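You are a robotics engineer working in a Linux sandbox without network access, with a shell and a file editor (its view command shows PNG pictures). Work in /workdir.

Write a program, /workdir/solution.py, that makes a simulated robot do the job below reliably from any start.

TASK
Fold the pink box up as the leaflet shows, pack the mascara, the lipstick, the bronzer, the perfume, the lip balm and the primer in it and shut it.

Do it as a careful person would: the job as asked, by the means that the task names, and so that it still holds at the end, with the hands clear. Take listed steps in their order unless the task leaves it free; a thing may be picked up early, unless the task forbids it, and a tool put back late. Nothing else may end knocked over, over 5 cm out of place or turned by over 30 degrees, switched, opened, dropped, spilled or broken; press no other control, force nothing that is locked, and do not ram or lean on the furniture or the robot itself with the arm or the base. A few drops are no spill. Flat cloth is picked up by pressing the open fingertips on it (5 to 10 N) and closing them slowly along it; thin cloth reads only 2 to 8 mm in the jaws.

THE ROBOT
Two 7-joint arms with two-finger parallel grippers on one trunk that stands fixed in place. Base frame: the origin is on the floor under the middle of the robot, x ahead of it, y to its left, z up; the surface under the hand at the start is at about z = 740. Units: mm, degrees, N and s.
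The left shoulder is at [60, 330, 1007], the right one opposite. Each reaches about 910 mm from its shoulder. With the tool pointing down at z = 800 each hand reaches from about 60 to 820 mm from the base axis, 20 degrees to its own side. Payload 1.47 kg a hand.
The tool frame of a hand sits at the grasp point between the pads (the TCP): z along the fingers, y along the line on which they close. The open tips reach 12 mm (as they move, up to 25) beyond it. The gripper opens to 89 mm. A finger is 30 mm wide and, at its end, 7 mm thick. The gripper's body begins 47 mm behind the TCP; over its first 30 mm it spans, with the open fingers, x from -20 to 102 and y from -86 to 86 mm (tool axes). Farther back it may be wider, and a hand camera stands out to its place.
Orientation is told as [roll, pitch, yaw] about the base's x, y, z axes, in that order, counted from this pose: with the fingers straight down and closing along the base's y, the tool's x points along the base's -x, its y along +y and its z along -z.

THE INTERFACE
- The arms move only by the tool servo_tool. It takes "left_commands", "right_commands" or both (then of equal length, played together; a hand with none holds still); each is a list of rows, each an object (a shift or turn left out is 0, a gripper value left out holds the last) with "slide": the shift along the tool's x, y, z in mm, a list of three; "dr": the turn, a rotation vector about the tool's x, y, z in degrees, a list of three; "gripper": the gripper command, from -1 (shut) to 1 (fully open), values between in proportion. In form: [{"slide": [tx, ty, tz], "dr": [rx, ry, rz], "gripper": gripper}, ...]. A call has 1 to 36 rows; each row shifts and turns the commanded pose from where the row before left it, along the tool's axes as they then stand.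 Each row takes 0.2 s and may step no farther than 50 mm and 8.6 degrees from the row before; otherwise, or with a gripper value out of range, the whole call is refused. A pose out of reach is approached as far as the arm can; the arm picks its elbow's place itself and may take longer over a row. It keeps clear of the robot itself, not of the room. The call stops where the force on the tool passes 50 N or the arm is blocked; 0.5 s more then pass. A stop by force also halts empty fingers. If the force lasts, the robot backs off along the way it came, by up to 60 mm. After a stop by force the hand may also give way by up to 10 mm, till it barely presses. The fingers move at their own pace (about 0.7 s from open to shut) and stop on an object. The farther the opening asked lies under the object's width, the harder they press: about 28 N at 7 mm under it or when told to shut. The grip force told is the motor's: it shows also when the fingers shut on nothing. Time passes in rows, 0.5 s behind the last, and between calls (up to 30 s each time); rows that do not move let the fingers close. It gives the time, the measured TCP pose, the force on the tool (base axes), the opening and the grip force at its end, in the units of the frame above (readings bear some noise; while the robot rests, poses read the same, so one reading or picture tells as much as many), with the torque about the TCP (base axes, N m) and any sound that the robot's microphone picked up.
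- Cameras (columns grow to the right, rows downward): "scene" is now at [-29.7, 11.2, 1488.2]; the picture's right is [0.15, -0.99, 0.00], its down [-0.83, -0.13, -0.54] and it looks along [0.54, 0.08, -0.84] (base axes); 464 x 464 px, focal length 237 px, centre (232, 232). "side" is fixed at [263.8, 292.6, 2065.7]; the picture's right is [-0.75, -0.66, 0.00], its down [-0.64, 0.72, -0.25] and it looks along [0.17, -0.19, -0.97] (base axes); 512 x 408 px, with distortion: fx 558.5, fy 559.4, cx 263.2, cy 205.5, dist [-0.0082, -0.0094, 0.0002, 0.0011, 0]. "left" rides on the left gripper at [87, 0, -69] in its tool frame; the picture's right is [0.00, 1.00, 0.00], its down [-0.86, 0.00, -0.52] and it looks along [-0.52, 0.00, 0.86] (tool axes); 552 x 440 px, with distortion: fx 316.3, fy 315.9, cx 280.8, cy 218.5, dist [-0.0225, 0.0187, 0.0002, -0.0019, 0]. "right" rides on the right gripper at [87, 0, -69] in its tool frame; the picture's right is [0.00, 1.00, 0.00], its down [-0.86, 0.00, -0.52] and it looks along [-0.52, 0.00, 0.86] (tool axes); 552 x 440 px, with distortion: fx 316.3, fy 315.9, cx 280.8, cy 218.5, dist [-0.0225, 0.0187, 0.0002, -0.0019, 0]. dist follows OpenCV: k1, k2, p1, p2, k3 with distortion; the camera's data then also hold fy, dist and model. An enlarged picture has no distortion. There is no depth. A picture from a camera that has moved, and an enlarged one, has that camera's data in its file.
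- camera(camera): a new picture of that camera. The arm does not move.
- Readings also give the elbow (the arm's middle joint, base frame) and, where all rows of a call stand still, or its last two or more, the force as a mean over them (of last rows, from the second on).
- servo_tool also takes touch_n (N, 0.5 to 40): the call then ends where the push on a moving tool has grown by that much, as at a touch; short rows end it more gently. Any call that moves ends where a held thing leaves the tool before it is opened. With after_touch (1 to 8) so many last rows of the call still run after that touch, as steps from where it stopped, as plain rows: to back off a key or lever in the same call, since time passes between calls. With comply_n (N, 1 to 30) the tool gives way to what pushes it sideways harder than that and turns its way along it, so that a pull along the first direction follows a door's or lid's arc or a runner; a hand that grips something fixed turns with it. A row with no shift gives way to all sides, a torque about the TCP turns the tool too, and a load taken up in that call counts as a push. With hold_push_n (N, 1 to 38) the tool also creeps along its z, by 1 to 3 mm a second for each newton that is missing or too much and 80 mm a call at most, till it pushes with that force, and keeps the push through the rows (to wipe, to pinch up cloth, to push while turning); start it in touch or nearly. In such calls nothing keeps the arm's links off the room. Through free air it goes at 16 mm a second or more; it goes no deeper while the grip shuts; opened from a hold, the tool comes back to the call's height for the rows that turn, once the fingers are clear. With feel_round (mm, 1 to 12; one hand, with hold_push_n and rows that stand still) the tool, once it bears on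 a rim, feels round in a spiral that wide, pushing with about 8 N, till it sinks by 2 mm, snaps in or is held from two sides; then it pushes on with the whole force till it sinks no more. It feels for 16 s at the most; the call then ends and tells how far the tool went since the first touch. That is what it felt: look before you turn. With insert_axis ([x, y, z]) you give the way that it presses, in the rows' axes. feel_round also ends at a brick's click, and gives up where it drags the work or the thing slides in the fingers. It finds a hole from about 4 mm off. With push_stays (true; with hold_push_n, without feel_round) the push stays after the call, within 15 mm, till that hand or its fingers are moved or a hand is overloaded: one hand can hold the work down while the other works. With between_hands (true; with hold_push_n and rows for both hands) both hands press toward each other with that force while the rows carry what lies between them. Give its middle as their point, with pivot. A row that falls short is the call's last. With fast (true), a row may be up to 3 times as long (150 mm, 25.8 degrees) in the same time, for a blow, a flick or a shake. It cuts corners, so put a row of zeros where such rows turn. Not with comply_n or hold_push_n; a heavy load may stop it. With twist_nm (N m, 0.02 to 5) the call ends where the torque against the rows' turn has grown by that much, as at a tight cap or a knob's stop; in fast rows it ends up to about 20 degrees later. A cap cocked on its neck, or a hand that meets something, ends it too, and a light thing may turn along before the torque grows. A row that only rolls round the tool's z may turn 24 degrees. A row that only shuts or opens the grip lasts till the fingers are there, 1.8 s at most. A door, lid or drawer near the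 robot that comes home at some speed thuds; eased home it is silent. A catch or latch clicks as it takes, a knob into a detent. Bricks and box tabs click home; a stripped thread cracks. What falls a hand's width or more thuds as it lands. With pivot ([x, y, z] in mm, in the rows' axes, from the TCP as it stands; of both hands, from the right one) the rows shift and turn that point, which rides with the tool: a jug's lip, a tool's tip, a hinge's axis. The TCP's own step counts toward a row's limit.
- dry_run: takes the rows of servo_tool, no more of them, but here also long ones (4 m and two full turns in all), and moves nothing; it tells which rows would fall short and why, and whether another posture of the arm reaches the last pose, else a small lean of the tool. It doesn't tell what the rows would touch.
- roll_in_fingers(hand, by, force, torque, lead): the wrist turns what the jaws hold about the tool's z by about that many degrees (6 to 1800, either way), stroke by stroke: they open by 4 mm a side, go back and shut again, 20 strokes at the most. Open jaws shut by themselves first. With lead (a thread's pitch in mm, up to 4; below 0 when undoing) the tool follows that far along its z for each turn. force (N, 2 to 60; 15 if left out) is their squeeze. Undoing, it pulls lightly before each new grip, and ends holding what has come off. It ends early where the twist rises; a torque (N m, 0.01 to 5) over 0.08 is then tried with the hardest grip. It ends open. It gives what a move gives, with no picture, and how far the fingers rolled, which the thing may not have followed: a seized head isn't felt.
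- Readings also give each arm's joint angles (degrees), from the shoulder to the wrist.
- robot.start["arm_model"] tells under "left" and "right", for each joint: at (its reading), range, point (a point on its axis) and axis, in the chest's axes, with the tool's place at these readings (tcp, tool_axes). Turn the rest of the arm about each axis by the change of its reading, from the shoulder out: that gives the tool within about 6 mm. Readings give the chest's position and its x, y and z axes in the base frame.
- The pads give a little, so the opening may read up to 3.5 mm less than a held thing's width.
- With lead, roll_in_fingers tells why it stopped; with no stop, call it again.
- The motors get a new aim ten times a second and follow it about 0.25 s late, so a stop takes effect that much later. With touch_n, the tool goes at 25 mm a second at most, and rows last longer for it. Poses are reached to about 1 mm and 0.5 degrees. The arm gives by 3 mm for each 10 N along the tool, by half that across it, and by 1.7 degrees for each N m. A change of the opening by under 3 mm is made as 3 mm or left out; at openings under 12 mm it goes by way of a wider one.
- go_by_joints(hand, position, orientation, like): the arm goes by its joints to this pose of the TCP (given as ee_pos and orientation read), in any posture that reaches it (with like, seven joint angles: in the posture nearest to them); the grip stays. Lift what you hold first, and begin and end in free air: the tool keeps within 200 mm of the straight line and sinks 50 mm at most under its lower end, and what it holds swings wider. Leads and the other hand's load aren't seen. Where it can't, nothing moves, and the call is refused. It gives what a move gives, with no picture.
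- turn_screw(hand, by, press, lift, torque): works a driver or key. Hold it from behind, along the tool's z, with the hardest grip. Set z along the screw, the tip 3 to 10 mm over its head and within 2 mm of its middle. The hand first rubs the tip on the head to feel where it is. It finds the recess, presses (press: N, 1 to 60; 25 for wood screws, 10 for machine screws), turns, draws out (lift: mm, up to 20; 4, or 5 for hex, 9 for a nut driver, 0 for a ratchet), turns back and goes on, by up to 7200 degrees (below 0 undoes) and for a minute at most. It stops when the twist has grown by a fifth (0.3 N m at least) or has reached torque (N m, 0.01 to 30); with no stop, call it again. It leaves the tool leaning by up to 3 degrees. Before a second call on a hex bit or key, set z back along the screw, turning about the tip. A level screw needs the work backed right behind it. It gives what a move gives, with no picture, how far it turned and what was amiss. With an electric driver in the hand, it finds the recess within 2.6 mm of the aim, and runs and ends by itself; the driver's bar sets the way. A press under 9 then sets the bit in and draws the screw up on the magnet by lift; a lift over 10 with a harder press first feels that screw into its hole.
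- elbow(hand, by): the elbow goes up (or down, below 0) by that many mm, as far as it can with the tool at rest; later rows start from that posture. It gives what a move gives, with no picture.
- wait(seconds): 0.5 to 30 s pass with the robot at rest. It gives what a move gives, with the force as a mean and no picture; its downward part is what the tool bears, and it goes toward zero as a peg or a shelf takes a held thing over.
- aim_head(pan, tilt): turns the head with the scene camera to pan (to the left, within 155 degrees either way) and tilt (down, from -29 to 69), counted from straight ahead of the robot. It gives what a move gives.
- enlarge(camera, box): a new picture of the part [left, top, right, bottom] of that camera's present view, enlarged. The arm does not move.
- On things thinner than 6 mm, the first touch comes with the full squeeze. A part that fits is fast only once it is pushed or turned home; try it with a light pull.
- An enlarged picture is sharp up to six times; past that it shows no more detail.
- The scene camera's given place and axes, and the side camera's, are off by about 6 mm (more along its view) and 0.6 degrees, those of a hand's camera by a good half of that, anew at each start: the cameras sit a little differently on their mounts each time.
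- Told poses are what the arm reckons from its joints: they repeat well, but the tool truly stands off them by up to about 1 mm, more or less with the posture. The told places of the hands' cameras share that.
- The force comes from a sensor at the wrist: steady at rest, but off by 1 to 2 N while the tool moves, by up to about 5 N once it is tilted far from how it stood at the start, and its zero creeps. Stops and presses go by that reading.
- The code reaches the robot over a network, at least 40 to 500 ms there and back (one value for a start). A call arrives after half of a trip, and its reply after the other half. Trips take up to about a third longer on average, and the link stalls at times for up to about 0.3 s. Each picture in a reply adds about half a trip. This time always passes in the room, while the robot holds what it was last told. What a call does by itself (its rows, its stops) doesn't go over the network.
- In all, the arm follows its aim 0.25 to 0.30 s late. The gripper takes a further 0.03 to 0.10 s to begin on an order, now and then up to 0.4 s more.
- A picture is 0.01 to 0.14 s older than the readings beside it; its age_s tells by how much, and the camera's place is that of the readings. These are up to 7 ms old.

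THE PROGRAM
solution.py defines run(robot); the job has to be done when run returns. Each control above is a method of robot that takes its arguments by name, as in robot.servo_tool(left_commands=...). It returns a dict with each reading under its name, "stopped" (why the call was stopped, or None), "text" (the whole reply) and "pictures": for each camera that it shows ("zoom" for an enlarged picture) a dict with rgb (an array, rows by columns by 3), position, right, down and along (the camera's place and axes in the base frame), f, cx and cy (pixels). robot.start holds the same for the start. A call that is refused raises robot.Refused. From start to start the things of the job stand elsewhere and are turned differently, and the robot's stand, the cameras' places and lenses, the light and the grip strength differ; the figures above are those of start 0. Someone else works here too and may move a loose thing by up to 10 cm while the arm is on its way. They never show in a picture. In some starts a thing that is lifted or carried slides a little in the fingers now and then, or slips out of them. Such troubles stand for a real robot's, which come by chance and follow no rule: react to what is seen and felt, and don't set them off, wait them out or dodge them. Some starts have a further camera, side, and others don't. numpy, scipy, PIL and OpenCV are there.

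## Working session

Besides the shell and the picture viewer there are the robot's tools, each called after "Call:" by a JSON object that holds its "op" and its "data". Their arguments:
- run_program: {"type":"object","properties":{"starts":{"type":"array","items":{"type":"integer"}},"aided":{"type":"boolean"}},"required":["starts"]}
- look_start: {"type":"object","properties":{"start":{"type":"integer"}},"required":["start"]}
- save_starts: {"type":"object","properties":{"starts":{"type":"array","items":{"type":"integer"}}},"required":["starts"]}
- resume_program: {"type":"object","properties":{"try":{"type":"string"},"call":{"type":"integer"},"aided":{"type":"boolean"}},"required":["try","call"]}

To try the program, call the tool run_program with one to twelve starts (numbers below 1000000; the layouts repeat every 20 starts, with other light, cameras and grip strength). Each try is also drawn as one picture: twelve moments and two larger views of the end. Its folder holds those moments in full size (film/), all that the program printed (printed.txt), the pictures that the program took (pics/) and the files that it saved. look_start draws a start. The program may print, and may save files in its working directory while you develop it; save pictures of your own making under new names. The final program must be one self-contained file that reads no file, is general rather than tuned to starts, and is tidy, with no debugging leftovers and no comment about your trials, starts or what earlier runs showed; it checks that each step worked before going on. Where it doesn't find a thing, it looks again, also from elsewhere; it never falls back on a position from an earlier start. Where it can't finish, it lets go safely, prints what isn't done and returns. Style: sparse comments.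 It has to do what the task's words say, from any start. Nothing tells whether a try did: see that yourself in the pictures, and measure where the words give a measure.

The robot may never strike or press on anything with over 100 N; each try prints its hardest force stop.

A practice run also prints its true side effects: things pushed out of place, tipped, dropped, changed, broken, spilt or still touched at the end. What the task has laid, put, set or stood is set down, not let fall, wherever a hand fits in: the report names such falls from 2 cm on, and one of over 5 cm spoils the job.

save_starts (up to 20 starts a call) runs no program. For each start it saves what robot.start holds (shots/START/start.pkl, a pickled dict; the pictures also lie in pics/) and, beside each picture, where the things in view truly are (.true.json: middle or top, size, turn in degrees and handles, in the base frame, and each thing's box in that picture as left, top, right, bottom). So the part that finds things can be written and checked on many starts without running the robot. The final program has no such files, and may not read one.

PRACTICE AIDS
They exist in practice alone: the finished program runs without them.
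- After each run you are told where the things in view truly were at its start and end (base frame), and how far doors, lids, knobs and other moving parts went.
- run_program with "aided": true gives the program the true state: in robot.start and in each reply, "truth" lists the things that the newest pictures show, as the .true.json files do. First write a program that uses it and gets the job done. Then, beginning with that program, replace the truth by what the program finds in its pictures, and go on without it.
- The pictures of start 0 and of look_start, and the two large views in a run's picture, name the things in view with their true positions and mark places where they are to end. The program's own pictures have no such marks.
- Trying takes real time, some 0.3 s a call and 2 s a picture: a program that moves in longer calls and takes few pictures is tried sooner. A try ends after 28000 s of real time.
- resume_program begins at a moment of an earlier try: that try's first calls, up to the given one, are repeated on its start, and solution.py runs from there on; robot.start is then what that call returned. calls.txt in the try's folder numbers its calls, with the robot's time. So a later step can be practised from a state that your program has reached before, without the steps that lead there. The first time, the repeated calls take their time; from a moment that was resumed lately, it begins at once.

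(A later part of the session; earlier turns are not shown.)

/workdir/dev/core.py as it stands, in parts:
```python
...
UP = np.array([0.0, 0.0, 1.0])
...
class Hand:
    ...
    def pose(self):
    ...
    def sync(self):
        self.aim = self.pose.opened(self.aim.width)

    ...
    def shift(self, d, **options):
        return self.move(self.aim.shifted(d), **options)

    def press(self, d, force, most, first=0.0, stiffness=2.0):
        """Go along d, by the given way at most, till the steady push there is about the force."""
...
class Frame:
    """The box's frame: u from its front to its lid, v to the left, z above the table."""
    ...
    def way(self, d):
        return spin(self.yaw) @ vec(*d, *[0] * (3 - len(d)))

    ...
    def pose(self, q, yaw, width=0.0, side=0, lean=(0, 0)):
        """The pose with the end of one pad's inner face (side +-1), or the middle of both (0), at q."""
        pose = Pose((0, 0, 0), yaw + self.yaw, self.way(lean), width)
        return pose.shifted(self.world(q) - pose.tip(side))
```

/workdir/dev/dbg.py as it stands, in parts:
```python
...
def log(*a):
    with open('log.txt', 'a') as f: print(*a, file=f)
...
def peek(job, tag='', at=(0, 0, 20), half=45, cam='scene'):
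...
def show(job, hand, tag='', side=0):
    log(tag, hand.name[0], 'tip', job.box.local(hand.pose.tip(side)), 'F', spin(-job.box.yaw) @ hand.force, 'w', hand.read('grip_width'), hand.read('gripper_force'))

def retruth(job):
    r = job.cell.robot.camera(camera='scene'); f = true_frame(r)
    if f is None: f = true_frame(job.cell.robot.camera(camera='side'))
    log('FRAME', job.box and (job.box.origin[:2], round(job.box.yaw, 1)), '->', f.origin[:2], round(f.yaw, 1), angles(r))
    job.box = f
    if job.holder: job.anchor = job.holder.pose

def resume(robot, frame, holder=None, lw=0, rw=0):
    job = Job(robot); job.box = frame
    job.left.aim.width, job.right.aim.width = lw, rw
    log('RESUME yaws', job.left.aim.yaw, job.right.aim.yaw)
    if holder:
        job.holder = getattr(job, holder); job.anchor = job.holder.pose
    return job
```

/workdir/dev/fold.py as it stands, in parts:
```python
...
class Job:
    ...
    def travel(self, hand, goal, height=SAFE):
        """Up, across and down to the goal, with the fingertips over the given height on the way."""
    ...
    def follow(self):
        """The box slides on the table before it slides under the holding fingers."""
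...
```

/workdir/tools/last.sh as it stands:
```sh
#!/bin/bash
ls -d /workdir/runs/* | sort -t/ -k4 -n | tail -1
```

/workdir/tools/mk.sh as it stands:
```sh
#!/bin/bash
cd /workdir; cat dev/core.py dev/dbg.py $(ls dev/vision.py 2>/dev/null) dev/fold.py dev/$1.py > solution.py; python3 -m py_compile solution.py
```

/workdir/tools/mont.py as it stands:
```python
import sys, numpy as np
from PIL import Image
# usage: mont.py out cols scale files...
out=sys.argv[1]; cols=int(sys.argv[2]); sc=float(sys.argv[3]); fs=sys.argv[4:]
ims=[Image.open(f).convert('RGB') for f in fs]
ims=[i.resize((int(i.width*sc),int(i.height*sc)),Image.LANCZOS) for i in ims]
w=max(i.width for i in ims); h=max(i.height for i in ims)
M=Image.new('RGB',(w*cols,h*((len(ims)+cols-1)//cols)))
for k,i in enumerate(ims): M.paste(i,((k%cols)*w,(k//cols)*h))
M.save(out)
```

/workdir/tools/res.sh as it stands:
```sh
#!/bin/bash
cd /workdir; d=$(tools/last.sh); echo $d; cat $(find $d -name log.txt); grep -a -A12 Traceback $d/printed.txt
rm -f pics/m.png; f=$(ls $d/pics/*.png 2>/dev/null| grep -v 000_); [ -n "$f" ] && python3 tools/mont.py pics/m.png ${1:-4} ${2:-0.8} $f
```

```bash
cd /workdir && cat dev/fold.py && ls dev && cat dev/e8.py && tail -30 runs/040_start0/calls.txt
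```

```text
SAFE = 110.0
FACE, PAD = 15.5, 6.5


class Job:
    def __init__(self, robot):
        self.cell = Cell(robot)
        self.left, self.right = self.cell.left, self.cell.right
        self.box = None
        self.holder, self.anchor = None, None

    def travel(self, hand, goal, height=SAFE):
        """Up, across and down to the goal, with the fingertips over the given height on the way."""
        hand.sync()
        def over(pose):
            return pose.shifted(UP * max(0.0, TABLE + height - pose.tip()[2]))
        way = [over(hand.aim)] * 2 if hand.aim.tip()[2] < TABLE + height - 1 else []
        way.append(over(goal))
        guard = goal.shifted(UP * max(0.0, TABLE + min(height, 65) - goal.tip()[2]))
        if hand.move(*way, way[-1], guard, guard):
            raise Failed(f"the {hand.name} hand met something on its way")
        hand.tare()
        if norm(guard.p - goal.p) > 0.5 and hand.move(goal, step=5.0, touch_n=5):
            raise Failed(f"the {hand.name} hand came down on something")

    def park(self, hand, height=SAFE):
        self.travel(hand, Pose((400, 420 if hand.sign > 0 else -200, TABLE + 160), hand.aim.yaw, width=hand.aim.width), height)

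    def hold(self, hand, u, v, yaw, force=32.0, width=0.0, lean=(0, 0), level=CARD, height=SAFE):
        self.travel(hand, self.box.pose((u, v, level + 7), yaw, width, lean=lean), height)
        self.bear_down(hand, force)

    def hold_wall(self, hand, u, force=30.0):
        """Pinch the side wall upright and hold the bottom down beside it."""
        s = hand.sign
        def astride(v, width):
            return self.box.pose((u, s * v, CARD + 7), s * 180, width)
        self.travel(hand, astride(114, 60))
        hand.move(astride(110, 44), astride(106, 28), astride(103, 16), *[astride(101, 0)] * 3)
        show(self, hand, 'pinched')
        self.bear_down(hand, force)

    def bear_down(self, hand, force):
        if not hand.press(-UP, 4.0, 14.0, 8.5, 3.3):
            raise Failed("there is nothing to hold down")
        self.holder, self.anchor = hand, hand.pose
        axis = hand.aim.axes.T @ -UP
        self.cell.play({hand: [hand.aim] * 4}, hold_push_n=force, push_stays=True, insert_axis=axis.tolist(), comply_n=2)
        self.follow()
        show(self, hand, 'hold')

    def follow(self):
        """The box slides on the table before it slides under the holding fingers."""
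        if self.holder:
            now = self.holder.pose
            at = self.box.local(self.anchor.tip())
            self.box.yaw += now.yaw - self.anchor.yaw
            self.box.origin[:2] += (now.tip() - self.box.world(at))[:2]
            self.anchor = now

    def let_go(self):
        hand, self.holder = self.holder, None
        hand.sync()
        hand.shift(12 * UP, step=3.0)

    def slide(self, way):
        """Drag the flat blank through the frames, with a hand on each side wall."""
        hands = (self.left, self.right)
        def on(frame, hand, z):
            return frame.pose((0, hand.sign * 120, z), hand.sign * 180)
        level = {}
        for hand in hands:
            self.travel(hand, on(self.box, hand, CARD + 7))
        for hand in hands:
            if not hand.press(-UP, 4.0, 14.0, 8.5, 3.3):
                raise Failed("the blank is not there")
            level[hand] = hand.pose.tip()[2] - TABLE - 3.5
        plan, last = {hand: [on(self.box, hand, level[hand])] * 3 for hand in hands}, self.box
        for goal in way:
            n = int(1 + (norm(goal.origin - last.origin) + 2.2 * abs(goal.yaw - last.yaw)) // 9)
            for t in np.linspace(0, 1, n + 1)[1:]:
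                for hand in hands:
                    plan[hand].append(on(last.toward(goal, t), hand, level[hand]))
            last = goal
        self.cell.play(plan)
        for hand in hands: show(self, hand, 'slid')
        self.cell.play({hand: [on(last, hand, z) for z in (3, 8, 30)] for hand in hands})
        self.box = last

    def raise_edge(self, hand, hinge, out, length, yaw, squeeze=12.0):
        """Raise a flat panel to 45 degrees by friction on its cut edge. Gives how the fingers' leading corner is placed from there on."""
        hinge, out = vec(*hinge, 0), vec(*out, 0)
        def corner(r, z, yaw=yaw):
            across = abs(out @ vec(cos(yaw), sin(yaw), 0))
            return self.box.pose(hinge + out * (r + FACE * across + PAD * np.sqrt(1 - across ** 2)) + z * UP, yaw)
        for attempt in range(4):
            self.follow()
            self.travel(hand, corner(length + 6, 7), SAFE if attempt == 0 else 60)
            hand.press(-UP, 2.0, 9.0, 7.0, 3.3)
            show(self, hand, 'table')
            inward = -self.box.way(out)
            hand.shift(9 * inward, step=2.5)
            for _ in range(8):
                down = max(0.0, hand.force[2])
                missing = squeeze + attempt + hand.force @ inward + 0.7 * down
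                if missing < 1.5:
                    break
                hand.shift(min(4.0, missing / 2.2) * inward + max(0.0, down - 2.0) / 4.5 * UP, step=2.0)
            self.follow()
            show(self, hand, 'edge')
            felt = (self.box.local(hand.pose.tip()) - hinge) @ out - FACE - length
            log('felt', felt)
            if abs(felt) < 7:
                give = hand.aim.p - corner(length + felt, 0).p
                hand.move(*[corner(felt + length * cos(a), length * sin(a)).shifted(give) for a in np.linspace(0, 45, 6 + int(length / 6))[1:]])
                show(self, hand, 'lifted')
                if norm(hand.force) > 1.8:
                    return lambda r, z, yaw=yaw, slack=0.0: corner(r + felt, z, yaw).shifted(give * slack)
            hand.shift(10 * UP - 10 * inward, step=5.0)
        raise Failed("a panel would not come up")

    def crease(self, hand, hinge, out, length, yaw, angle, squeeze=12.0):
        """Raise a flat panel and bend it over to the angle, as it springs back by half."""
        corner = self.raise_edge(hand, hinge, out, length, yaw, squeeze)
        def behind(a):
            r = np.interp(a, [50, 90, 135, 160], [length, length - 12, length - 12, length - 4])
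            z = r * sin(a) + CARD / 2 * (1 - cos(a))
            return corner(r * cos(a) + CARD / 2 * sin(a), z, slack=np.interp(a, [50, 90], [1, 0]))
        hand.move(*[behind(a) for a in np.arange(50, min(angle, 150) + 1, 5)], step=8.0)
        show(self, hand, 'over'); peek(self, 'over', (*hinge, 10))
        for a in range(160, angle + 1, 10):
            hand.move(behind(a - 5), behind(a), step=8.0)
            show(self, hand, 'over %d' % a); peek(self, 'over', (*hinge, 10))
        hand.move(*[behind(a) for a in np.linspace(angle, 90, 7)[1:]], corner(25, length - 12), step=8.0)
        peek(self, 'free', (*hinge, 10))

    def fold_ear(self, s, end, angle=180):
        hand = self.left if s > 0 else self.right
        hinge = vec(end * 68.7, s * 104, 11)
        def finger(a, gap=0.0):
            along, normal = vec(end * cos(a), -s * sin(a), 0), vec(end * sin(a), s * cos(a), 0)
            size = max(FACE * abs(normal[1]) + PAD * abs(normal[0]), 8 * abs(normal[1]) + 13 * abs(normal[0]))
            return self.box.pose(hinge + np.interp(a, [0, 90], [30, 36]) * along + (CARD / 2 + size + gap) * normal, s * 270)
        self.follow()
        self.travel(hand, finger(-10, 22), 75)
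        hand.move(*[finger(a) for a in np.linspace(-10, angle, 20)], step=10.0)
        show(self, hand, 'ear'); peek(self, 'ear', hinge)
        hand.move(*[finger(a) for a in np.linspace(angle, 75, 7)[1:]], step=16.0)
        peek(self, 'ear free', hinge)

    def straighten(self, hand):
        s = hand.sign
        self.travel(hand, self.box.pose((0, s * 150, 22), s * 270), 75)
        hand.move(self.box.pose((0, s * 117.5, 22), s * 270), step=8.0)
        hand.move(self.box.pose((0, s * 140, 22), s * 270), step=8.0)

    def raise_front(self):
        hand = self.left
        corner = self.raise_edge(hand, (-72, -40), (-1, 0), 89.0, 180, 10.0)
        def lift(a):
            z = np.interp(a, [45, 65], [89, 74]) * sin(a) + CARD / 2 * (1 - cos(a))
            return corner(89 * cos(a) + CARD / 2, z, slack=np.interp(a, [45, 65], [1, 0]))
        hand.move(*[lift(a) for a in (50, 55, 60, 65)], step=8.0)
        show(self, hand, 'up'); peek(self, 'up', cam='left')
        hand.move(corner(60, 52), corner(85, 30), corner(100, 22), step=12.0)
        peek(self, 'free', cam='left')

    def roll_front(self):
        """One finger rolls the strip over the ears while the other keeps the left side upright."""
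        hand, width = self.left, 86.0
        def fingers(u, z, v_outer, z_outer):
            lean = np.degrees(np.arcsin((z - z_outer) / width))
            return self.box.pose((u, v_outer, z_outer), 180, width, -1, (0, lean))
        def stage(tag, way, hand=hand):
            hand.move(*[fingers(*q) for q in way], step=6.0); self.follow(); show(self, hand, tag, 1); peek(self, tag, cam=hand.name)
        self.follow()
        self.travel(hand, fingers(-188, 14, 128, 10), 60)
        stage('up', [(-163, 16, 128, 10), (-148, 38, 128, 20), (-128, 58, 128, 28), (-105, 69, 128, 32), (-80, 73, 126, 34)])
        stage('side', [(-74, 73, 112, 34), (-68, 72, 99, 33)])
        stage('55', [(-60, 70, 99, 32), (-50, 68, 99, 30)])
        stage('75', [(-40, 63, 99, 28), (-30, 55, 99, 25)])
        stage('95', [(-24, 47, 99, 22), (-21, 41, 99, 20)])
        if hand.force[2] > 22: return
        stage('120', [(-22, 34, 99, 18), (-24, 28, 99, 16)])
        if hand.force[2] > 22: return
        stage('150', [(-28, 21, 99, 14), (-33, 16, 99, 12)])
        stage('170', [(-39, 12, 99, 11), (-45, 10, 99, 10)])
        stage('180', [(-50, 10, 99, 10)])
        stage('190', [(-55, 10, 99, 10)])
core.py
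dbg.py
e1.py
e2.py
e3.py
e4.py
e5.py
e6.py
e7.py
e8.py
fold.py
fold_old.txt
lib0.py

def run(robot):
    job = resume(robot, Frame(462, 223, -4.4), 'right', 0, 0)
    L, R = job.left, job.right
    hand = L
    log(R.pose.p, R.pose.yaw)
    show(job, L, 'start')
    def stage(tag, way, hand=hand):
        hand.move(*way, step=3.0); job.follow(); log('aim', job.box.local(hand.aim.tip())); show(job, hand, tag); peek(job, tag, cam=hand.name)
    at = lambda u, z: job.box.pose((u, 52, z), 270)
    for u, z in ((-38, 38), (-39, 33), (-41, 28), (-44, 23), (-48, 18), (-52, 14), (-56, 12)):
        stage('%d %d' % (u, z), [at(u, z)])
        if hand.force[2] > 28: break
106 202.8 s servo_tool
107 207.2 s servo_tool
108 208.7 s servo_tool
109 208.7 s camera
110 210.9 s servo_tool
111 211.0 s camera
112 211.1 s camera
113 213.5 s servo_tool
114 216.1 s servo_tool
115 221.5 s servo_tool
116 221.6 s camera
117 223.4 s servo_tool
118 223.5 s camera
119 224.9 s servo_tool
120 225.0 s camera
121 226.6 s servo_tool
122 226.7 s camera
123 228.4 s servo_tool
124 228.5 s camera
125 229.5 s servo_tool
126 229.6 s camera
127 231.0 s servo_tool
128 231.1 s camera
129 233.1 s servo_tool
130 233.1 s camera
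131 234.2 s servo_tool
132 234.2 s camera
133 235.8 s servo_tool
134 236.8 s servo_tool
135 236.8 s camera
```

```bash
cd /workdir && cat $(find runs/040_start0 -name log.txt) | tail -40; ls runs/040_start0 runs/040_start0/pics; tail -30 runs/040_start0/printed.txt
```

```text
RESUME yaws 270.0 -179.9952001666694
table l tip [-181.8  -40.3   -0.6] F [-0.1  0.2  2.7] w 0.0 22.6
edge l tip [-179.7  -40.    -0.5] F [-13.3  -1.1   6.7] w 0.0 21.9
felt 3.172641862800617
lifted l tip [-147.   -40.9   62.8] F [0.3 0.  0. ] w 0.0 22.3
table l tip [-182.6  -40.5   -0.5] F [-0.9  1.1  4.4] w 0.0 22.9
edge l tip [-179.2  -40.    -0.3] F [-14.7  -2.4   6.2] w 0.0 21.4
felt 2.70738020080654
lifted l tip [-149.4  -40.5   62.3] F [-6.3  1.1  2.9] w 0.0 22.3
up l tip [-130.8  -40.5   69.4] F [-4.5 -0.9  3.7] w 0.0 22.2
SEE up t=209 bwall=0 fwall=29 innerwall=14 Lfear=89 Rbear=89 Rfear=89 Rside=88 walltop=41 [([457.0, 219.0, 741.0], -91.0, 0)]
SEE free t=211 bwall=0 fwall=12 innerwall=1 Rbear=89 Rfear=89 Rlidwing=0 Rside=88 walltop=18 [([457.0, 219.0, 741.0], -91.0, 0)]
FRAME (array([455. , 218.2]), -0.7) -> [457. 219.] -1.1 bwall=0 fwall=12 innerwall=1 Rbear=89 Rfear=89 Rlidwing=0 Rside=88 walltop=18
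up l tip [-79.8  48.9  73.4] F [-1.9  1.1 -0.4] w 85.7 0.2
SEE up t=222 fwall=82 innerwall=6 Lfear=89 Lside=71 Rbear=89 Rfear=89 Rside=88 walltop=28 [([457.0, 219.0, 741.0], -91.0, 0)]
side l tip [-68.3  24.4  73.6] F [-5.5  9.2  1.3] w 87.6 4.7
SEE side t=223 fwall=91 innerwall=5 Lfear=90 Lside=90 Rbear=89 Rfear=90 Rside=88 walltop=29 [([457.0, 219.0, 742.0], -91.0, 0)]
55 l tip [-53.7  24.   68.7] F [-8.7  8.5  0.9] w 87.6 5.5
SEE 55 t=225 fwall=91 innerwall=11 Lfear=99 Lside=90 Rbear=89 Rfear=99 Rside=88 walltop=43 [([459.0, 218.0, 741.0], -92.0, 0)]
75 l tip [-31.5  19.9  58.3] F [-5.5  7.3  3.7] w 87.6 5.4
SEE 75 t=227 fwall=91 innerwall=11 Lfear=100 Lside=92 Rbear=89 Rfear=96 Rside=89 walltop=63 [([460.0, 218.0, 741.0], -92.0, 0)]
95 l tip [-22.2  17.5  44.9] F [-7.   7.5  8.7] w 87.6 7.7
SEE 95 t=228 fwall=90 innerwall=26 Lfear=100 Lside=92 Rbear=89 Rfear=90 Rside=89 walltop=69 [([460.0, 218.0, 741.0], -92.0, 0)]
120 l tip [-21.3  15.4  34.1] F [-2.4  6.  11.6] w 88.3 9.9
SEE 120 t=230 fwall=90 innerwall=44 Lfear=90 Lside=92 Rbear=89 Rfear=90 Rside=89 walltop=71 [([460.0, 218.0, 741.0], -92.0, 0)]
150 l tip [-25.3  15.3  23. ] F [3.7 6.4 9. ] w 88.1 7.9
SEE 150 t=231 fwall=90 innerwall=62 Lfear=90 Lside=92 Rbear=89 Rfear=90 Rside=89 walltop=72 [([458.0, 217.0, 741.0], -91.0, 0)]
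170 l tip [-36.3  16.   13.9] F [4.6 4.5 3.2] w 87.1 2.6
SEE 170 t=233 fwall=87 innerwall=82 Lfear=90 Lside=92 Rbear=89 Rfear=89 Rside=89 walltop=75 [([454.0, 216.0, 741.0], -89.0, 0)]
180 l tip [-40.6  15.8  13.2] F [6.8 5.6 0.2] w 86.4 1.0
SEE 180 t=234 fwall=88 innerwall=87 Lfear=90 Lside=92 Rbear=89 Rfear=89 Rside=89 walltop=75 [([450.0, 215.0, 741.0], -88.0, 0)]
   # stopped in row 2 (left hand): the held thing left the tool; the commanded pose is now the measured one
190 l tip [-48.6  14.1  12.6] F [8.5 4.2 3.3] w 86.9 2.9
SEE 190 t=237 fwall=89 innerwall=97 Lfear=90 Lside=90 Rbear=89 Rfear=90 Rside=89 walltop=74 [([447.0, 214.0, 741.0], -87.0, 0)]
runs/040_start0:
calls.txt
film
film.png
log.txt
pics
printed.txt
solution.py

runs/040_start0/pics:
120_scene.json
120_scene.png
139_left.json
139_left.png
142_left.json
142_left.png
143_scene.json
143_scene.png
147_left.json
147_left.png
150_left.json
150_left.png
152_left.json
152_left.png
154_left.json
154_left.png
156_left.json
156_left.png
158_left.json
158_left.png
160_left.json
160_left.png
162_left.json
162_left.png
164_left.json
164_left.png
168_left.json
168_left.png
```

View /workdir/pics/m.png

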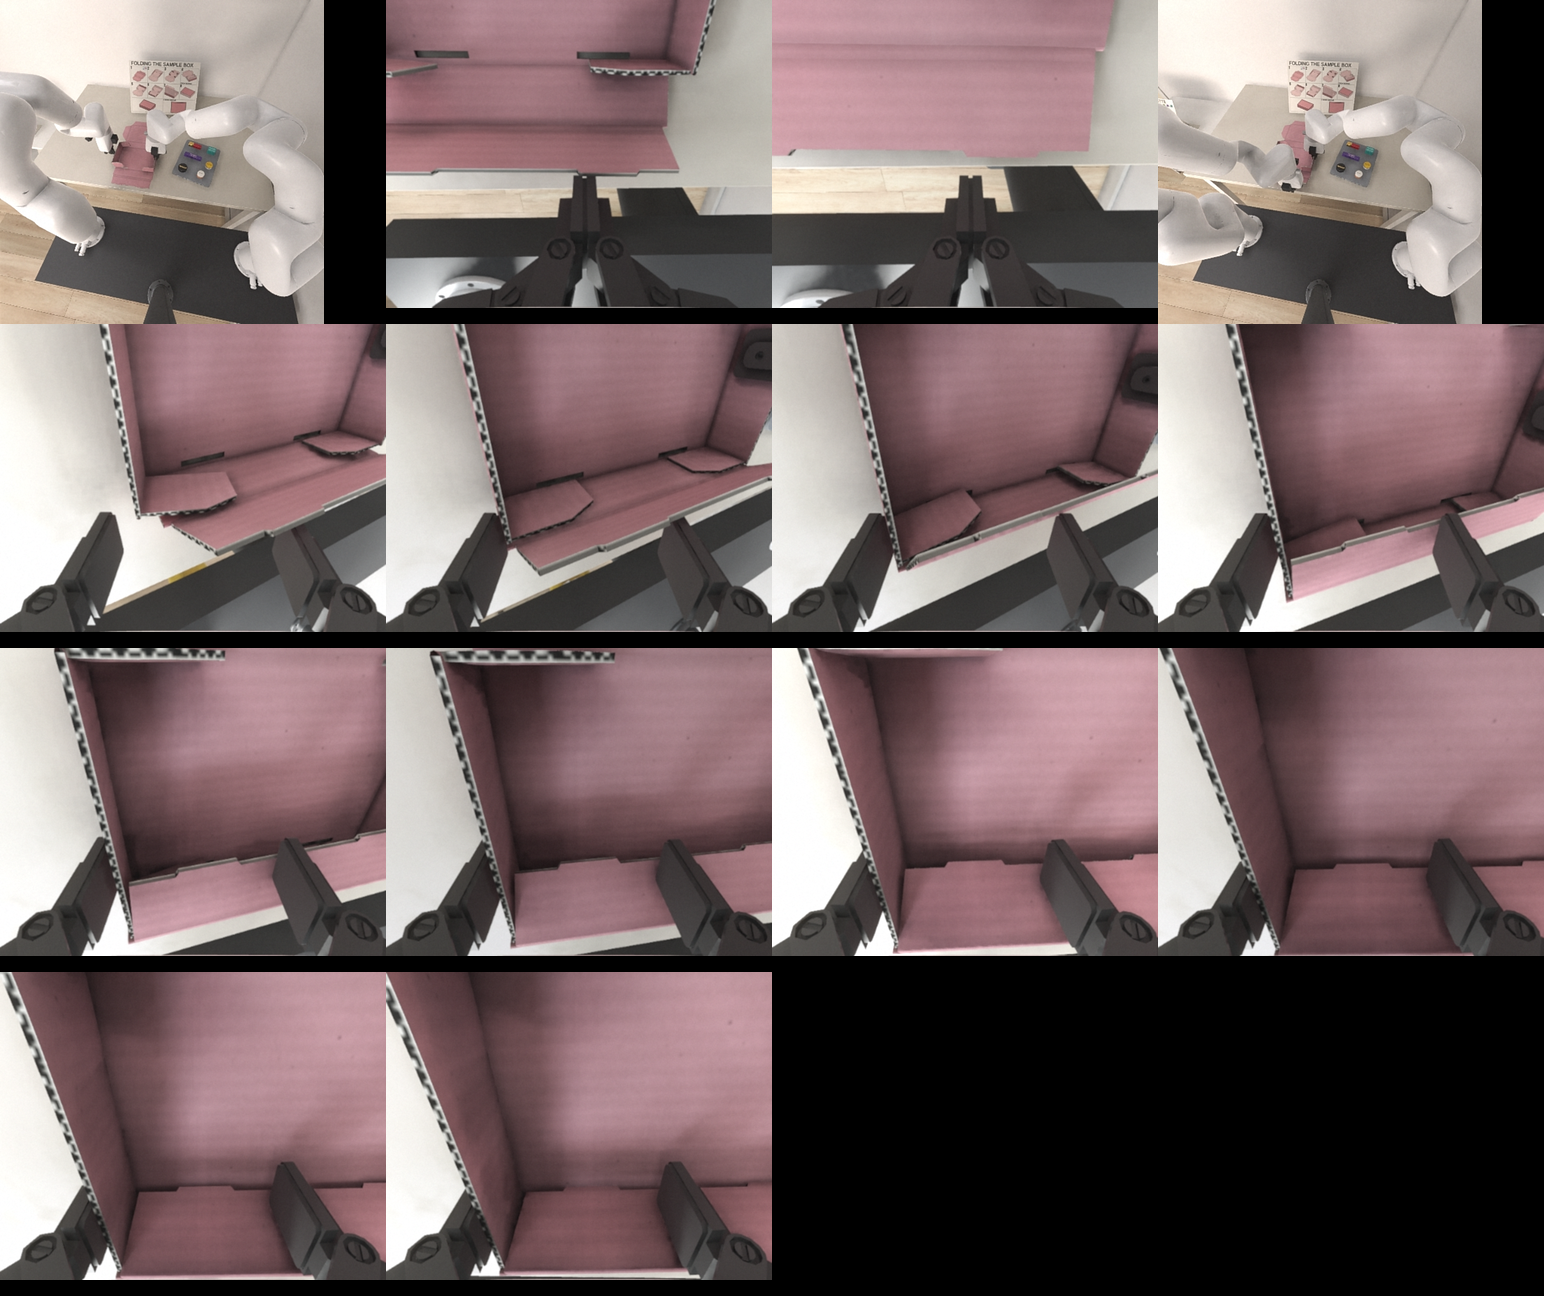

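View /workdir/pics/leaf.png

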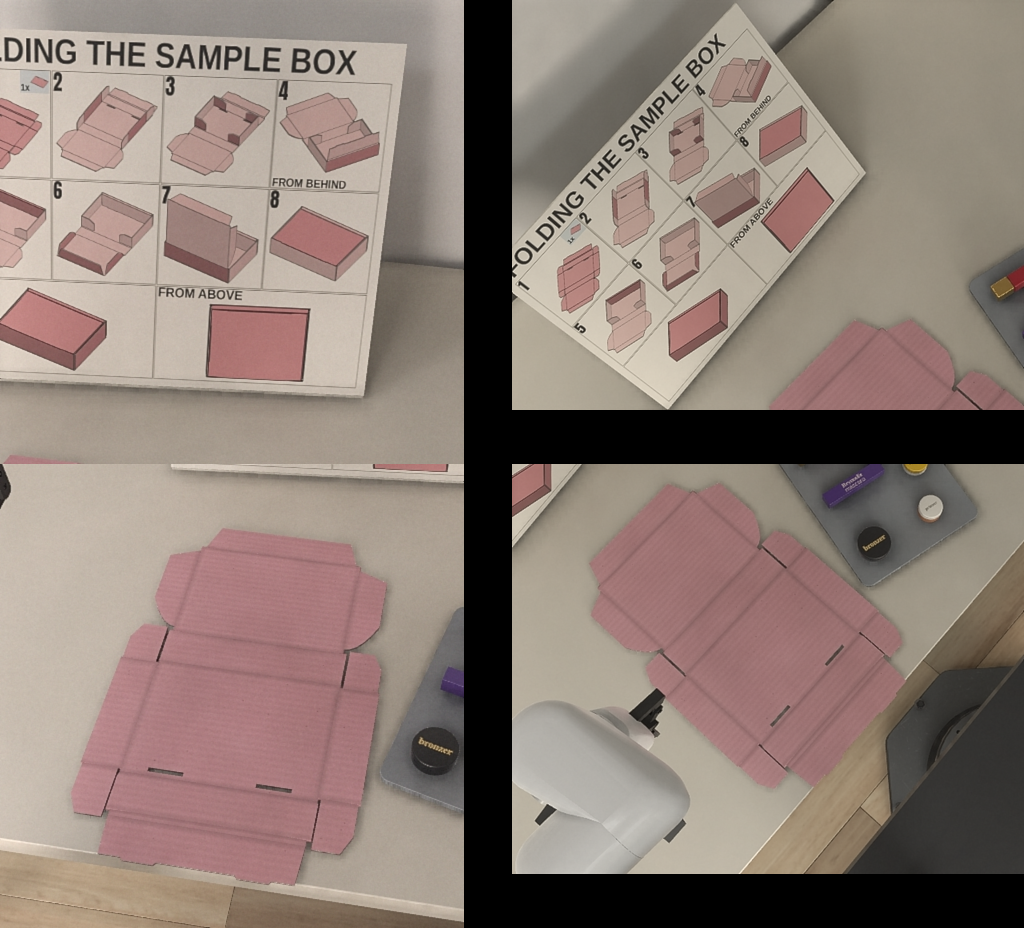

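```bash
cd /workdir && cat > dev/e9.py <<'EOF'

def run(robot):
    job = resume(robot, Frame(447, 214, 3), 'right', 86, 0)
    L, R = job.left, job.right
    retruth(job)
    show(job, L, 'start', 1); show(job, R, 'holder')
    for i in range(3):
        L.shift(job.box.way((-3, 0, 0)), step=3.0); job.follow(); show(job, L, 'push', 1); peek(job, 'push', cam='left')
        log(job.cell.state['text'][-200:].replace('\n', ' | ')) if i == 0 else None
    peek(job, 'zoom', (-60, 0, 20), 40, cam='side')
    peek(job, 'r', cam='right')
EOF
tools/mk.sh e9
```

```text
(no output)
```

Call:
{"op": "resume_program", "data": {"try": "040_start0", "call": 135, "aided": true}}

```text
start 0: the program ran to its end; ended at 240 s after 10 calls; force stops 0; side effects: sample box inner is still touched; sample box right side is still touched; sample box left side is still touched; picture: runs/041_start0/film.png
truly, at the start (base frame, mm): pink box middle [430.0, 180.0, 741.0], turned -91.0 degrees; mascara middle [505.0, -78.0, 757.0], turned -105.0 degrees; pink box inside top [431.0, 180.0, 743.0], turned -91.0 degrees; lipstick middle [582.0, -86.0, 758.0], turned -105.0 degrees; bronzer middle [425.0, -30.0, 757.0], turned -105.0 degrees; perfume middle [558.0, -177.0, 761.0], turned -105.0 degrees; lip balm middle [460.0, -163.0, 758.0], turned -105.0 degrees; primer middle [398.0, -122.0, 760.0], turned -105.0 degrees; pink box right side middle [428.0, 57.0, 741.0], turned to 0.0 degrees (shut 90.0, open 0.0); pink box back wall middle [523.0, 179.0, 741.0], turned to -0.0 degrees (shut 90.0, open 0.0); pink box right back ear middle [521.0, 56.0, 741.0], turned to 0.0 degrees (shut 90.0, open 0.0); pink box front wall middle [336.0, 181.0, 741.0],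 turned to -0.0 degrees (shut 90.0, open 0.0); pink box right front ear middle [333.0, 58.0, 741.0], turned to 0.0 degrees (shut 90.0, open 0.0); pink box wall top middle [311.0, 181.0, 741.0], turned to -0.0 degrees (shut 90.0, open 0.0); small work board middle [486.0, -104.0, 744.0], turned -105.0 degrees; pink box inner wall middle [287.0, 181.0, 741.0], turned to -0.0 degrees (shut 90.0, open 0.0)
truly, at the end (base frame, mm): pink box middle [442.0, 215.0, 741.0], turned -85.0 degrees; mascara middle [505.0, -78.0, 757.0], turned -105.0 degrees; pink box inside top [444.0, 215.0, 743.0], turned -85.0 degrees; lipstick middle [582.0, -86.0, 758.0], turned -105.0 degrees; bronzer middle [425.0, -30.0, 757.0], turned -105.0 degrees; perfume middle [558.0, -177.0, 761.0], turned -105.0 degrees; lip balm middle [460.0, -163.0, 758.0], turned -105.0 degrees; primer middle [398.0, -122.0, 760.0], turned -105.0 degrees; pink box right side middle [451.0, 114.0, 763.0], turned to 89.4 degrees (shut 90.0, open 0.0); pink box left front ear middle [367.0, 283.0, 763.0], turned to 89.6 degrees (shut 90.0, open 0.0); pink box left side middle [433.0, 316.0, 763.0], turned to 90.5 degrees (shut 90.0, open 0.0); pink box right back ear middle [517.0, 144.0, 763.0], turned to 89.3 degrees (shut 90.0, open 0.0); pink box inner wall middle [378.0, 209.0, 766.0], turned to 106.5 degrees (shut 90.0, open 0.0); pink box front wall middle [370.0, 209.0, 763.0], turned to 89.6 degrees (shut 90.0, open 0.0); pink box wall top middle [374.0, 209.0, 786.0], turned to 70.1 degrees (shut 90.0, open 0.0); pink box right front ear middle [380.0, 135.0, 763.0], turned to 89.6 degrees (shut 90.0, open 0.0)
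truly, parts that move: pink box right side turns from 90 (shut) to 0 (open) degrees: 0 at the start, 0 to 89.4 on the way, 89.4 at the end; pink box back wall turns from 90 (shut) to 0 (open) degrees: -0 at the start, -0 to -0 on the way, 0 at the end; pink box right back ear turns from 90 (shut) to 0 (open) degrees: 0 at the start, 0 to 89.3 on the way, 89.3 at the end; pink box front wall turns from 90 (shut) to 0 (open) degrees: -0 at the start, -0 to 90.9 on the way, 89.6 at the end; pink box right front ear turns from 90 (shut) to 0 (open) degrees: 0 at the start, 0 to 98.8 on the way, 89.6 at the end; pink box wall top turns from 90 (shut) to 0 (open) degrees: -0 at the start, -0.6 to 74.6 on the way, 70.1 at the end; pink box inner wall turns from 90 (shut) to 0 (open) degrees: -0 at the start, -0.6 to 106.5 on the way, 106.5 at the end; pink box left side turns from 90 (shut) to 0 (open) degrees: 71.4 at the start, 71.4 to 92.1 on the way, 90.5 at the end
```

```bash
cd /workdir && tools/res.sh 3 0.9
```

```text
/workdir/runs/041_start0
RESUME yaws 181.3004363351928 -178.69633472948652
FRAME (array([447., 214.]), 3.0) -> [447. 214.] 3.3 fwall=89 innerwall=97 Lfear=90 Lside=90 Rbear=89 Rfear=90 Rside=89 walltop=74
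start l tip [-43.8  17.7  12.6] F [8.5 4.1 3.6] w 86.9 2.0
holder r tip [  14.2 -100.9   11.4] F [-1.6 -5.6 30.9] w 4.1 24.9
push l tip [-45.2  17.4  12.8] F [9.9 3.  2. ] w 86.9 1.8
SEE push t=238 fwall=89 innerwall=100 Lfear=90 Lside=90 Rbear=89 Rfear=90 Rside=89 walltop=72 [([446.0, 215.0, 741.0], -86.0, 0)]
oints allow a turn about the tool's z of: [230.0, -160.0] | chest position: [-0.3, -0.1, 1007.2] | chest axes: [[1.0, 0.0, 0.0003], [0.0, 1.0, 0.0002], [-0.0003, -0.0002, 1.0]] | head pan, tilt: [8.8, 57.0]
push l tip [-47.   17.2  12.8] F [11.   2.8  1. ] w 86.4 1.4
SEE push t=239 fwall=89 innerwall=102 Lfear=90 Lside=90 Rbear=89 Rfear=90 Rside=89 walltop=71 [([444.0, 215.0, 741.0], -86.0, 0)]
push l tip [-49.6  16.4  12.6] F [9.8 3.3 1.8] w 86.4 2.1
SEE push t=240 fwall=90 innerwall=106 Lfear=90 Lside=90 Rbear=89 Rfear=90 Rside=89 walltop=70 [([442.0, 215.0, 741.0], -85.0, 0)]
SEE zoom t=240 fwall=90 innerwall=106 Lfear=90 Lside=90 Rbear=89 Rfear=90 Rside=89 walltop=70 [([442.0, 215.0, 741.0], -85.0, 0)]
SEE r t=240 fwall=90 innerwall=106 Lfear=90 Lside=90 Rbear=89 Rfear=90 Rside=89 walltop=70 [([442.0, 215.0, 741.0], -85.0, 0)]
```

View /workdir/pics/m.png

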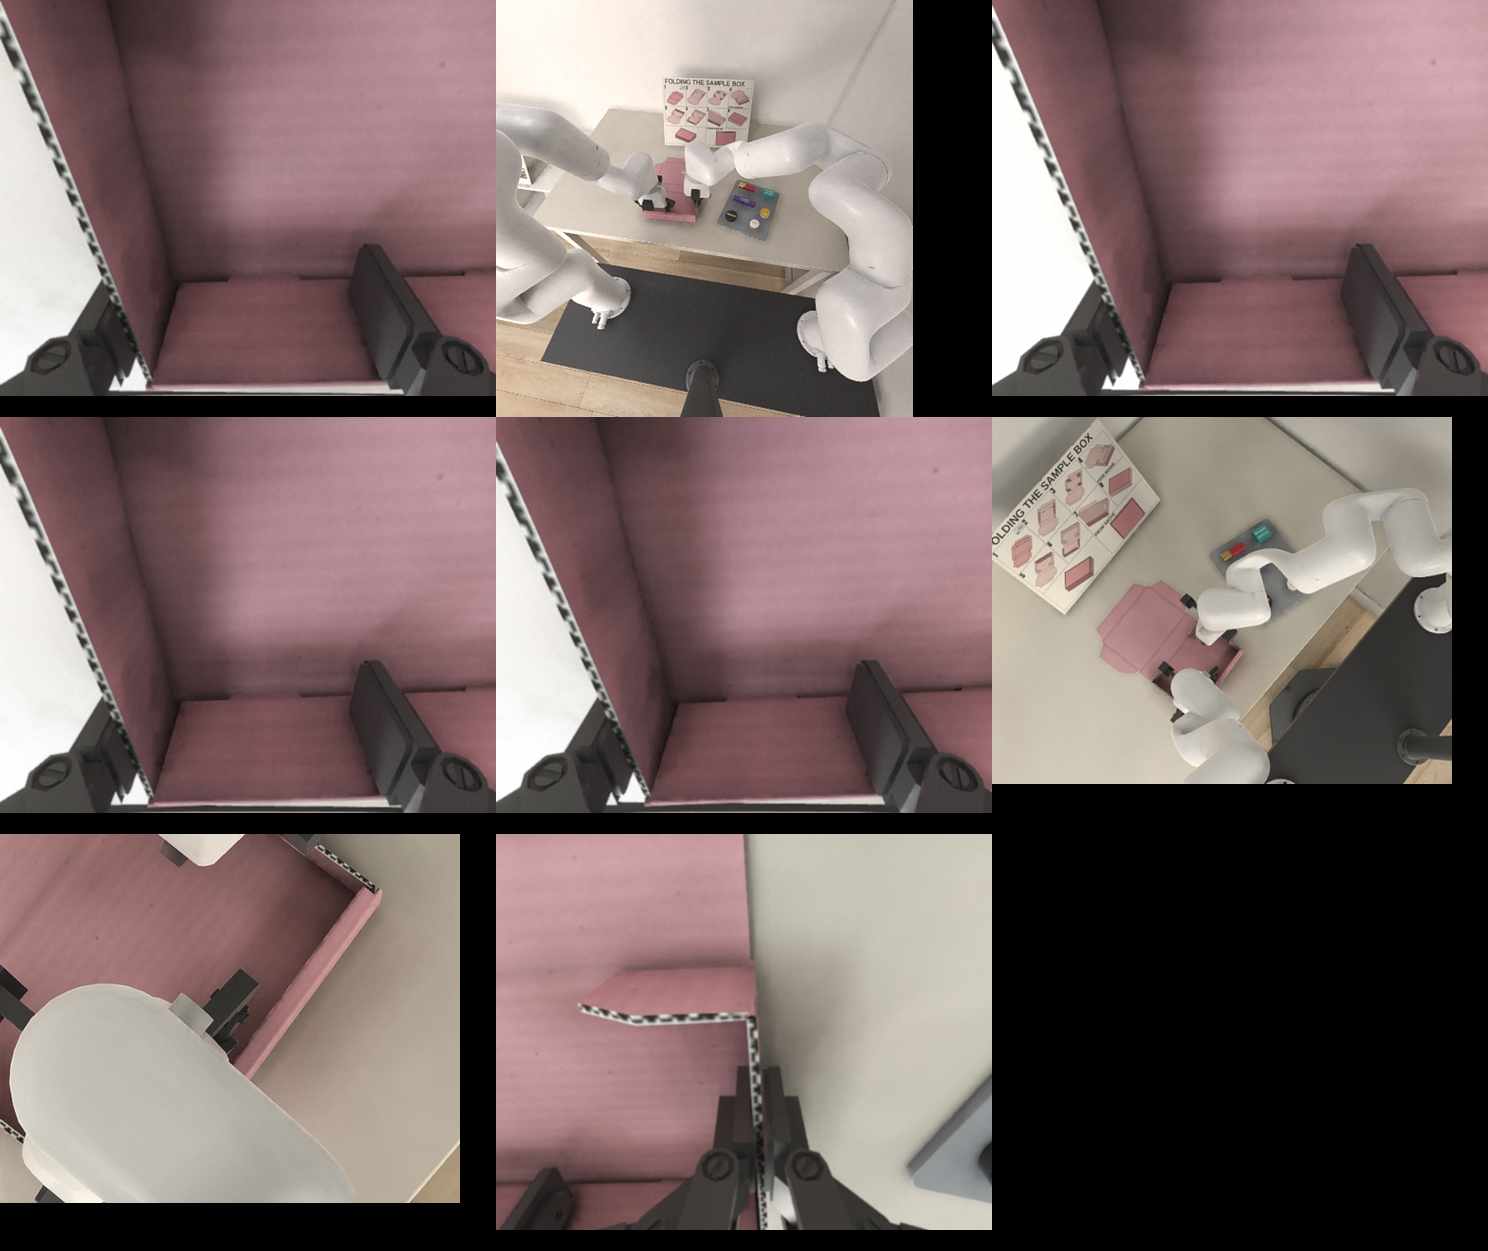

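```bash
cd /workdir && cat runs/041_start0/calls.txt | tail -12; cat > dev/e9.py <<'EOF'

def run(robot):
    job = resume(robot, Frame(442, 215, 5), 'right', 86, 0)
    L, R = job.left, job.right
    for i in range(4):
        L.shift(job.box.way((-3, 0, -1)), step=3.0); job.follow(); show(job, L, 'push', 1); show(job, R, 'holder'); peek(job, 'push', cam='left')
    L.shift(job.box.way((10, 0, 0)), step=3.0); job.follow(); show(job, L, 'back', 1); peek(job, 'back', cam='left')
EOF
tools/mk.sh e9
```

```text
134 236.8 s servo_tool
135 236.8 s camera
136 236.9 s camera
137 237.7 s servo_tool
138 237.8 s camera
139 238.7 s servo_tool
140 238.8 s camera
141 239.6 s servo_tool
142 239.6 s camera
143 239.7 s camera
144 239.8 s enlarge
145 240.0 s camera
```

Call:
{"op": "resume_program", "data": {"try": "041_start0", "call": 142, "aided": true}}

```text
start 0: the program ran to its end; ended at 247 s after 11 calls; force stops 0; side effects: sample box right side is still touched; sample box left side is still touched; picture: runs/042_start0/film.png
truly, at the start (base frame, mm): pink box middle [430.0, 180.0, 741.0], turned -91.0 degrees; mascara middle [505.0, -78.0, 757.0], turned -105.0 degrees; pink box inside top [431.0, 180.0, 743.0], turned -91.0 degrees; lipstick middle [582.0, -86.0, 758.0], turned -105.0 degrees; bronzer middle [425.0, -30.0, 757.0], turned -105.0 degrees; perfume middle [558.0, -177.0, 761.0], turned -105.0 degrees; lip balm middle [460.0, -163.0, 758.0], turned -105.0 degrees; primer middle [398.0, -122.0, 760.0], turned -105.0 degrees; pink box right side middle [428.0, 57.0, 741.0], turned to 0.0 degrees (shut 90.0, open 0.0); pink box back wall middle [523.0, 179.0, 741.0], turned to -0.0 degrees (shut 90.0, open 0.0); pink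 box right back ear middle [521.0, 56.0, 741.0], turned to 0.0 degrees (shut 90.0, open 0.0); pink box front wall middle [336.0, 181.0, 741.0], turned to -0.0 degrees (shut 90.0, open 0.0); pink box right front ear middle [333.0, 58.0, 741.0], turned to 0.0 degrees (shut 90.0, open 0.0); pink box wall top middle [311.0, 181.0, 741.0], turned to -0.0 degrees (shut 90.0, open 0.0); small work board middle [486.0, -104.0, 744.0], turned -105.0 degrees; pink box inner wall middle [287.0, 181.0, 741.0], turned to -0.0 degrees (shut 90.0, open 0.0)
truly, at the end (base frame, mm): pink box middle [439.0, 216.0, 742.0], turned -84.0 degrees; mascara middle [505.0, -78.0, 757.0], turned -105.0 degrees; pink box inside top [441.0, 216.0, 743.0], turned -84.0 degrees; lipstick middle [582.0, -86.0, 758.0], turned -105.0 degrees; bronzer middle [425.0, -30.0, 757.0], turned -105.0 degrees; perfume middle [558.0, -177.0, 761.0], turned -105.0 degrees; lip balm middle [460.0, -163.0, 758.0], turned -105.0 degrees; primer middle [398.0, -122.0, 760.0], turned -105.0 degrees; pink box right side middle [450.0, 115.0, 763.0], turned to 89.3 degrees (shut 90.0, open 0.0); pink box left front ear middle [363.0, 283.0, 763.0], turned to 89.6 degrees (shut 90.0, open 0.0); pink box left side middle [428.0, 317.0, 764.0], turned to 90.6 degrees (shut 90.0, open 0.0); pink box right back ear middle [515.0, 146.0, 763.0], turned to 89.3 degrees (shut 90.0, open 0.0); pink box inner wall middle [375.0, 209.0, 766.0], turned to 107.9 degrees (shut 90.0, open 0.0); pink box front wall middle [368.0, 208.0, 763.0], turned to 89.7 degrees (shut 90.0, open 0.0); pink box wall top middle [371.0, 209.0, 786.0], turned to 70.6 degrees (shut 90.0, open 0.0); pink box right front ear middle [379.0, 135.0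, 763.0], turned to 89.6 degrees (shut 90.0, open 0.0)
truly, parts that move: pink box right side turns from 90 (shut) to 0 (open) degrees: 0 at the start, 0 to 89.4 on the way, 89.3 at the end; pink box back wall turns from 90 (shut) to 0 (open) degrees: -0 at the start, -0 to -0 on the way, -0 at the end; pink box right back ear turns from 90 (shut) to 0 (open) degrees: 0 at the start, 0 to 89.3 on the way, 89.3 at the end; pink box front wall turns from 90 (shut) to 0 (open) degrees: -0 at the start, -0 to 89.9 on the way, 89.7 at the end; pink box right front ear turns from 90 (shut) to 0 (open) degrees: 0 at the start, 0 to 89.6 on the way, 89.6 at the end; pink box wall top turns from 90 (shut) to 0 (open) degrees: -0 at the start, -0 to 73.6 on the way, 70.6 at the end; pink box inner wall turns from 90 (shut) to 0 (open) degrees: -0 at the start, -0 to 109.9 on the way, 107.9 at the end; pink box left front ear turns from 90 (shut) to 0 (open) degrees: 89.5 at the start, 89.5 to 89.6 on the way, 89.6 at the end
```

```bash
cd /workdir && tools/res.sh 3 0.9
```

```text
/workdir/runs/042_start0
RESUME yaws 181.59947639630656 -178.49694561643403
push l tip [-47.3  17.5  12.8] F [10.7  3.5  4.3] w 86.9 1.9
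holder r tip [  14.2 -101.5   11.2] F [-3.7 -4.5 31.6] w 4.8 26.2
SEE push t=241 fwall=90 innerwall=107 Lfear=90 Lside=90 Rbear=89 Rfear=90 Rside=89 walltop=70 [([441.0, 215.0, 741.0], -85.0, 0)]
push l tip [-48.5  16.9  12.7] F [12.5  3.5  5.9] w 87.1 3.5
holder r tip [  14.2 -101.5   11.2] F [-4.1 -4.7 31.5] w 5.3 26.5
SEE push t=242 fwall=90 innerwall=108 Lfear=90 Lside=90 Rbear=89 Rfear=90 Rside=89 walltop=70 [([440.0, 215.0, 741.0], -84.0, 0)]
push l tip [-50.6  16.1  12.4] F [13.7  1.3  5. ] w 87.6 4.6
holder r tip [  14.2 -101.5   11.2] F [-4.6 -3.7 31.2] w 5.5 26.1
SEE push t=243 fwall=90 innerwall=110 Lfear=90 Lside=91 Rbear=89 Rfear=90 Rside=89 walltop=70 [([438.0, 215.0, 741.0], -84.0, 0)]
push l tip [-51.4  15.4  12.3] F [15.3  1.9  7.7] w 87.6 4.6
holder r tip [  14.2 -101.5   11.2] F [-4.6 -3.5 31.2] w 5.5 26.0
SEE push t=244 fwall=90 innerwall=110 Lfear=90 Lside=91 Rbear=89 Rfear=90 Rside=89 walltop=70 [([438.0, 215.0, 741.0], -83.0, 0)]
   # stopped in row 4 (left hand): the held thing left the tool; the commanded pose is now the measured one
back l tip [-48.6  17.5   7.6] F [-1.1  5.3  0.3] w 85.9 2.1
SEE back t=247 fwall=90 innerwall=108 Lfear=90 Lside=91 Rbear=89 Rfear=90 Rside=89 walltop=71 [([439.0, 216.0, 742.0], -84.0, 0)]
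```

```bash
cd /workdir && cat runs/042_start0/calls.txt | tail -4; cat > dev/e9.py <<'EOF'

def run(robot):
    job = resume(robot, Frame(439, 216, 6), 'right', 86, 0)
    L, R = job.left, job.right
    retruth(job)
    L.sync()
    L.shift(job.box.way((10, 6, 0)), step=5.0)
    L.shift(70 * UP, step=10)
    peek(job, 'free', cam='left')
    job.travel(L, job.box.pose((-68.5, 55, 54), 180), 70)
    peek(job, 'above', cam='left')
    for f in (5, 10, 20, 30):
        L.press(-UP, f, 10, 0, 3.3); show(job, L, 'top'); peek(job, 'top', cam='left')
    L.shift(15 * UP, step=5)
    peek(job, 'free', cam='left')
    peek(job, 'zoom', (-60, 0, 20), 40, cam='scene')
EOF
tools/mk.sh e9
```

```text
150 244.0 s camera
151 246.0 s servo_tool
152 246.8 s servo_tool
153 246.9 s camera
```

Call:
{"op": "resume_program", "data": {"try": "042_start0", "call": 153, "aided": true}}

```text
start 0: the program ran to its end; ended at 265 s after 27 calls; force stops 0; side effects: sample box right side is still touched; picture: runs/043_start0/film.png
truly, at the start (base frame, mm): pink box middle [430.0, 180.0, 741.0], turned -91.0 degrees; mascara middle [505.0, -78.0, 757.0], turned -105.0 degrees; pink box inside top [431.0, 180.0, 743.0], turned -91.0 degrees; lipstick middle [582.0, -86.0, 758.0], turned -105.0 degrees; bronzer middle [425.0, -30.0, 757.0], turned -105.0 degrees; perfume middle [558.0, -177.0, 761.0], turned -105.0 degrees; lip balm middle [460.0, -163.0, 758.0], turned -105.0 degrees; primer middle [398.0, -122.0, 760.0], turned -105.0 degrees; pink box right side middle [428.0, 57.0, 741.0], turned to 0.0 degrees (shut 90.0, open 0.0); pink box back wall middle [523.0, 179.0, 741.0], turned to -0.0 degrees (shut 90.0, open 0.0); pink box right back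 ear middle [521.0, 56.0, 741.0], turned to 0.0 degrees (shut 90.0, open 0.0); pink box front wall middle [336.0, 181.0, 741.0], turned to -0.0 degrees (shut 90.0, open 0.0); pink box right front ear middle [333.0, 58.0, 741.0], turned to 0.0 degrees (shut 90.0, open 0.0); pink box wall top middle [311.0, 181.0, 741.0], turned to -0.0 degrees (shut 90.0, open 0.0); small work board middle [486.0, -104.0, 744.0], turned -105.0 degrees; pink box inner wall middle [287.0, 181.0, 741.0], turned to -0.0 degrees (shut 90.0, open 0.0)
truly, at the end (base frame, mm): pink box middle [448.0, 219.0, 742.0], turned -89.0 degrees; mascara middle [505.0, -78.0, 757.0], turned -105.0 degrees; pink box inside top [450.0, 219.0, 743.0], turned -89.0 degrees; lipstick middle [582.0, -86.0, 758.0], turned -105.0 degrees; bronzer middle [425.0, -30.0, 757.0], turned -105.0 degrees; perfume middle [558.0, -177.0, 761.0], turned -105.0 degrees; lip balm middle [460.0, -163.0, 758.0], turned -105.0 degrees; primer middle [398.0, -122.0, 760.0], turned -105.0 degrees; pink box right side middle [450.0, 117.0, 763.0], turned to 88.9 degrees (shut 90.0, open 0.0); pink box wall top middle [380.0, 218.0, 785.0], turned to 85.5 degrees (shut 90.0, open 0.0); pink box left front ear middle [378.0, 293.0, 763.0], turned to 89.5 degrees (shut 90.0, open 0.0); pink box right back ear middle [518.0, 143.0, 763.0], turned to 89.3 degrees (shut 90.0, open 0.0); pink box front wall middle [376.0, 218.0, 763.0], turned to 89.3 degrees (shut 90.0, open 0.0); pink box inner wall middle [384.0, 218.0, 764.0], turned to 93.5 degrees (shut 90.0, open 0.0); pink box right front ear middle [381.0, 143.0, 763.0], turned to 89.5 degrees (shut 90.0, open 0.0); pink box left side middle [446.0, 321.0, 763.0], turned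 to 89.0 degrees (shut 90.0, open 0.0)
truly, parts that move: pink box right side turns from 90 (shut) to 0 (open) degrees: 0 at the start, 0 to 89.4 on the way, 88.9 at the end; pink box back wall turns from 90 (shut) to 0 (open) degrees: -0 at the start, -0 to -0 on the way, -0 at the end; pink box right back ear turns from 90 (shut) to 0 (open) degrees: 0 at the start, 0 to 89.3 on the way, 89.3 at the end; pink box front wall turns from 90 (shut) to 0 (open) degrees: -0 at the start, -0 to 90.8 on the way, 89.3 at the end; pink box right front ear turns from 90 (shut) to 0 (open) degrees: 0 at the start, 0 to 90.2 on the way, 89.5 at the end; pink box wall top turns from 90 (shut) to 0 (open) degrees: -0 at the start, -0 to 85.5 on the way, 85.5 at the end; pink box inner wall turns from 90 (shut) to 0 (open) degrees: -0 at the start, -0 to 109.9 on the way, 93.5 at the end; pink box left front ear turns from 90 (shut) to 0 (open) degrees: 89.6 at the start, 89.5 to 90.5 on the way, 89.5 at the end
```

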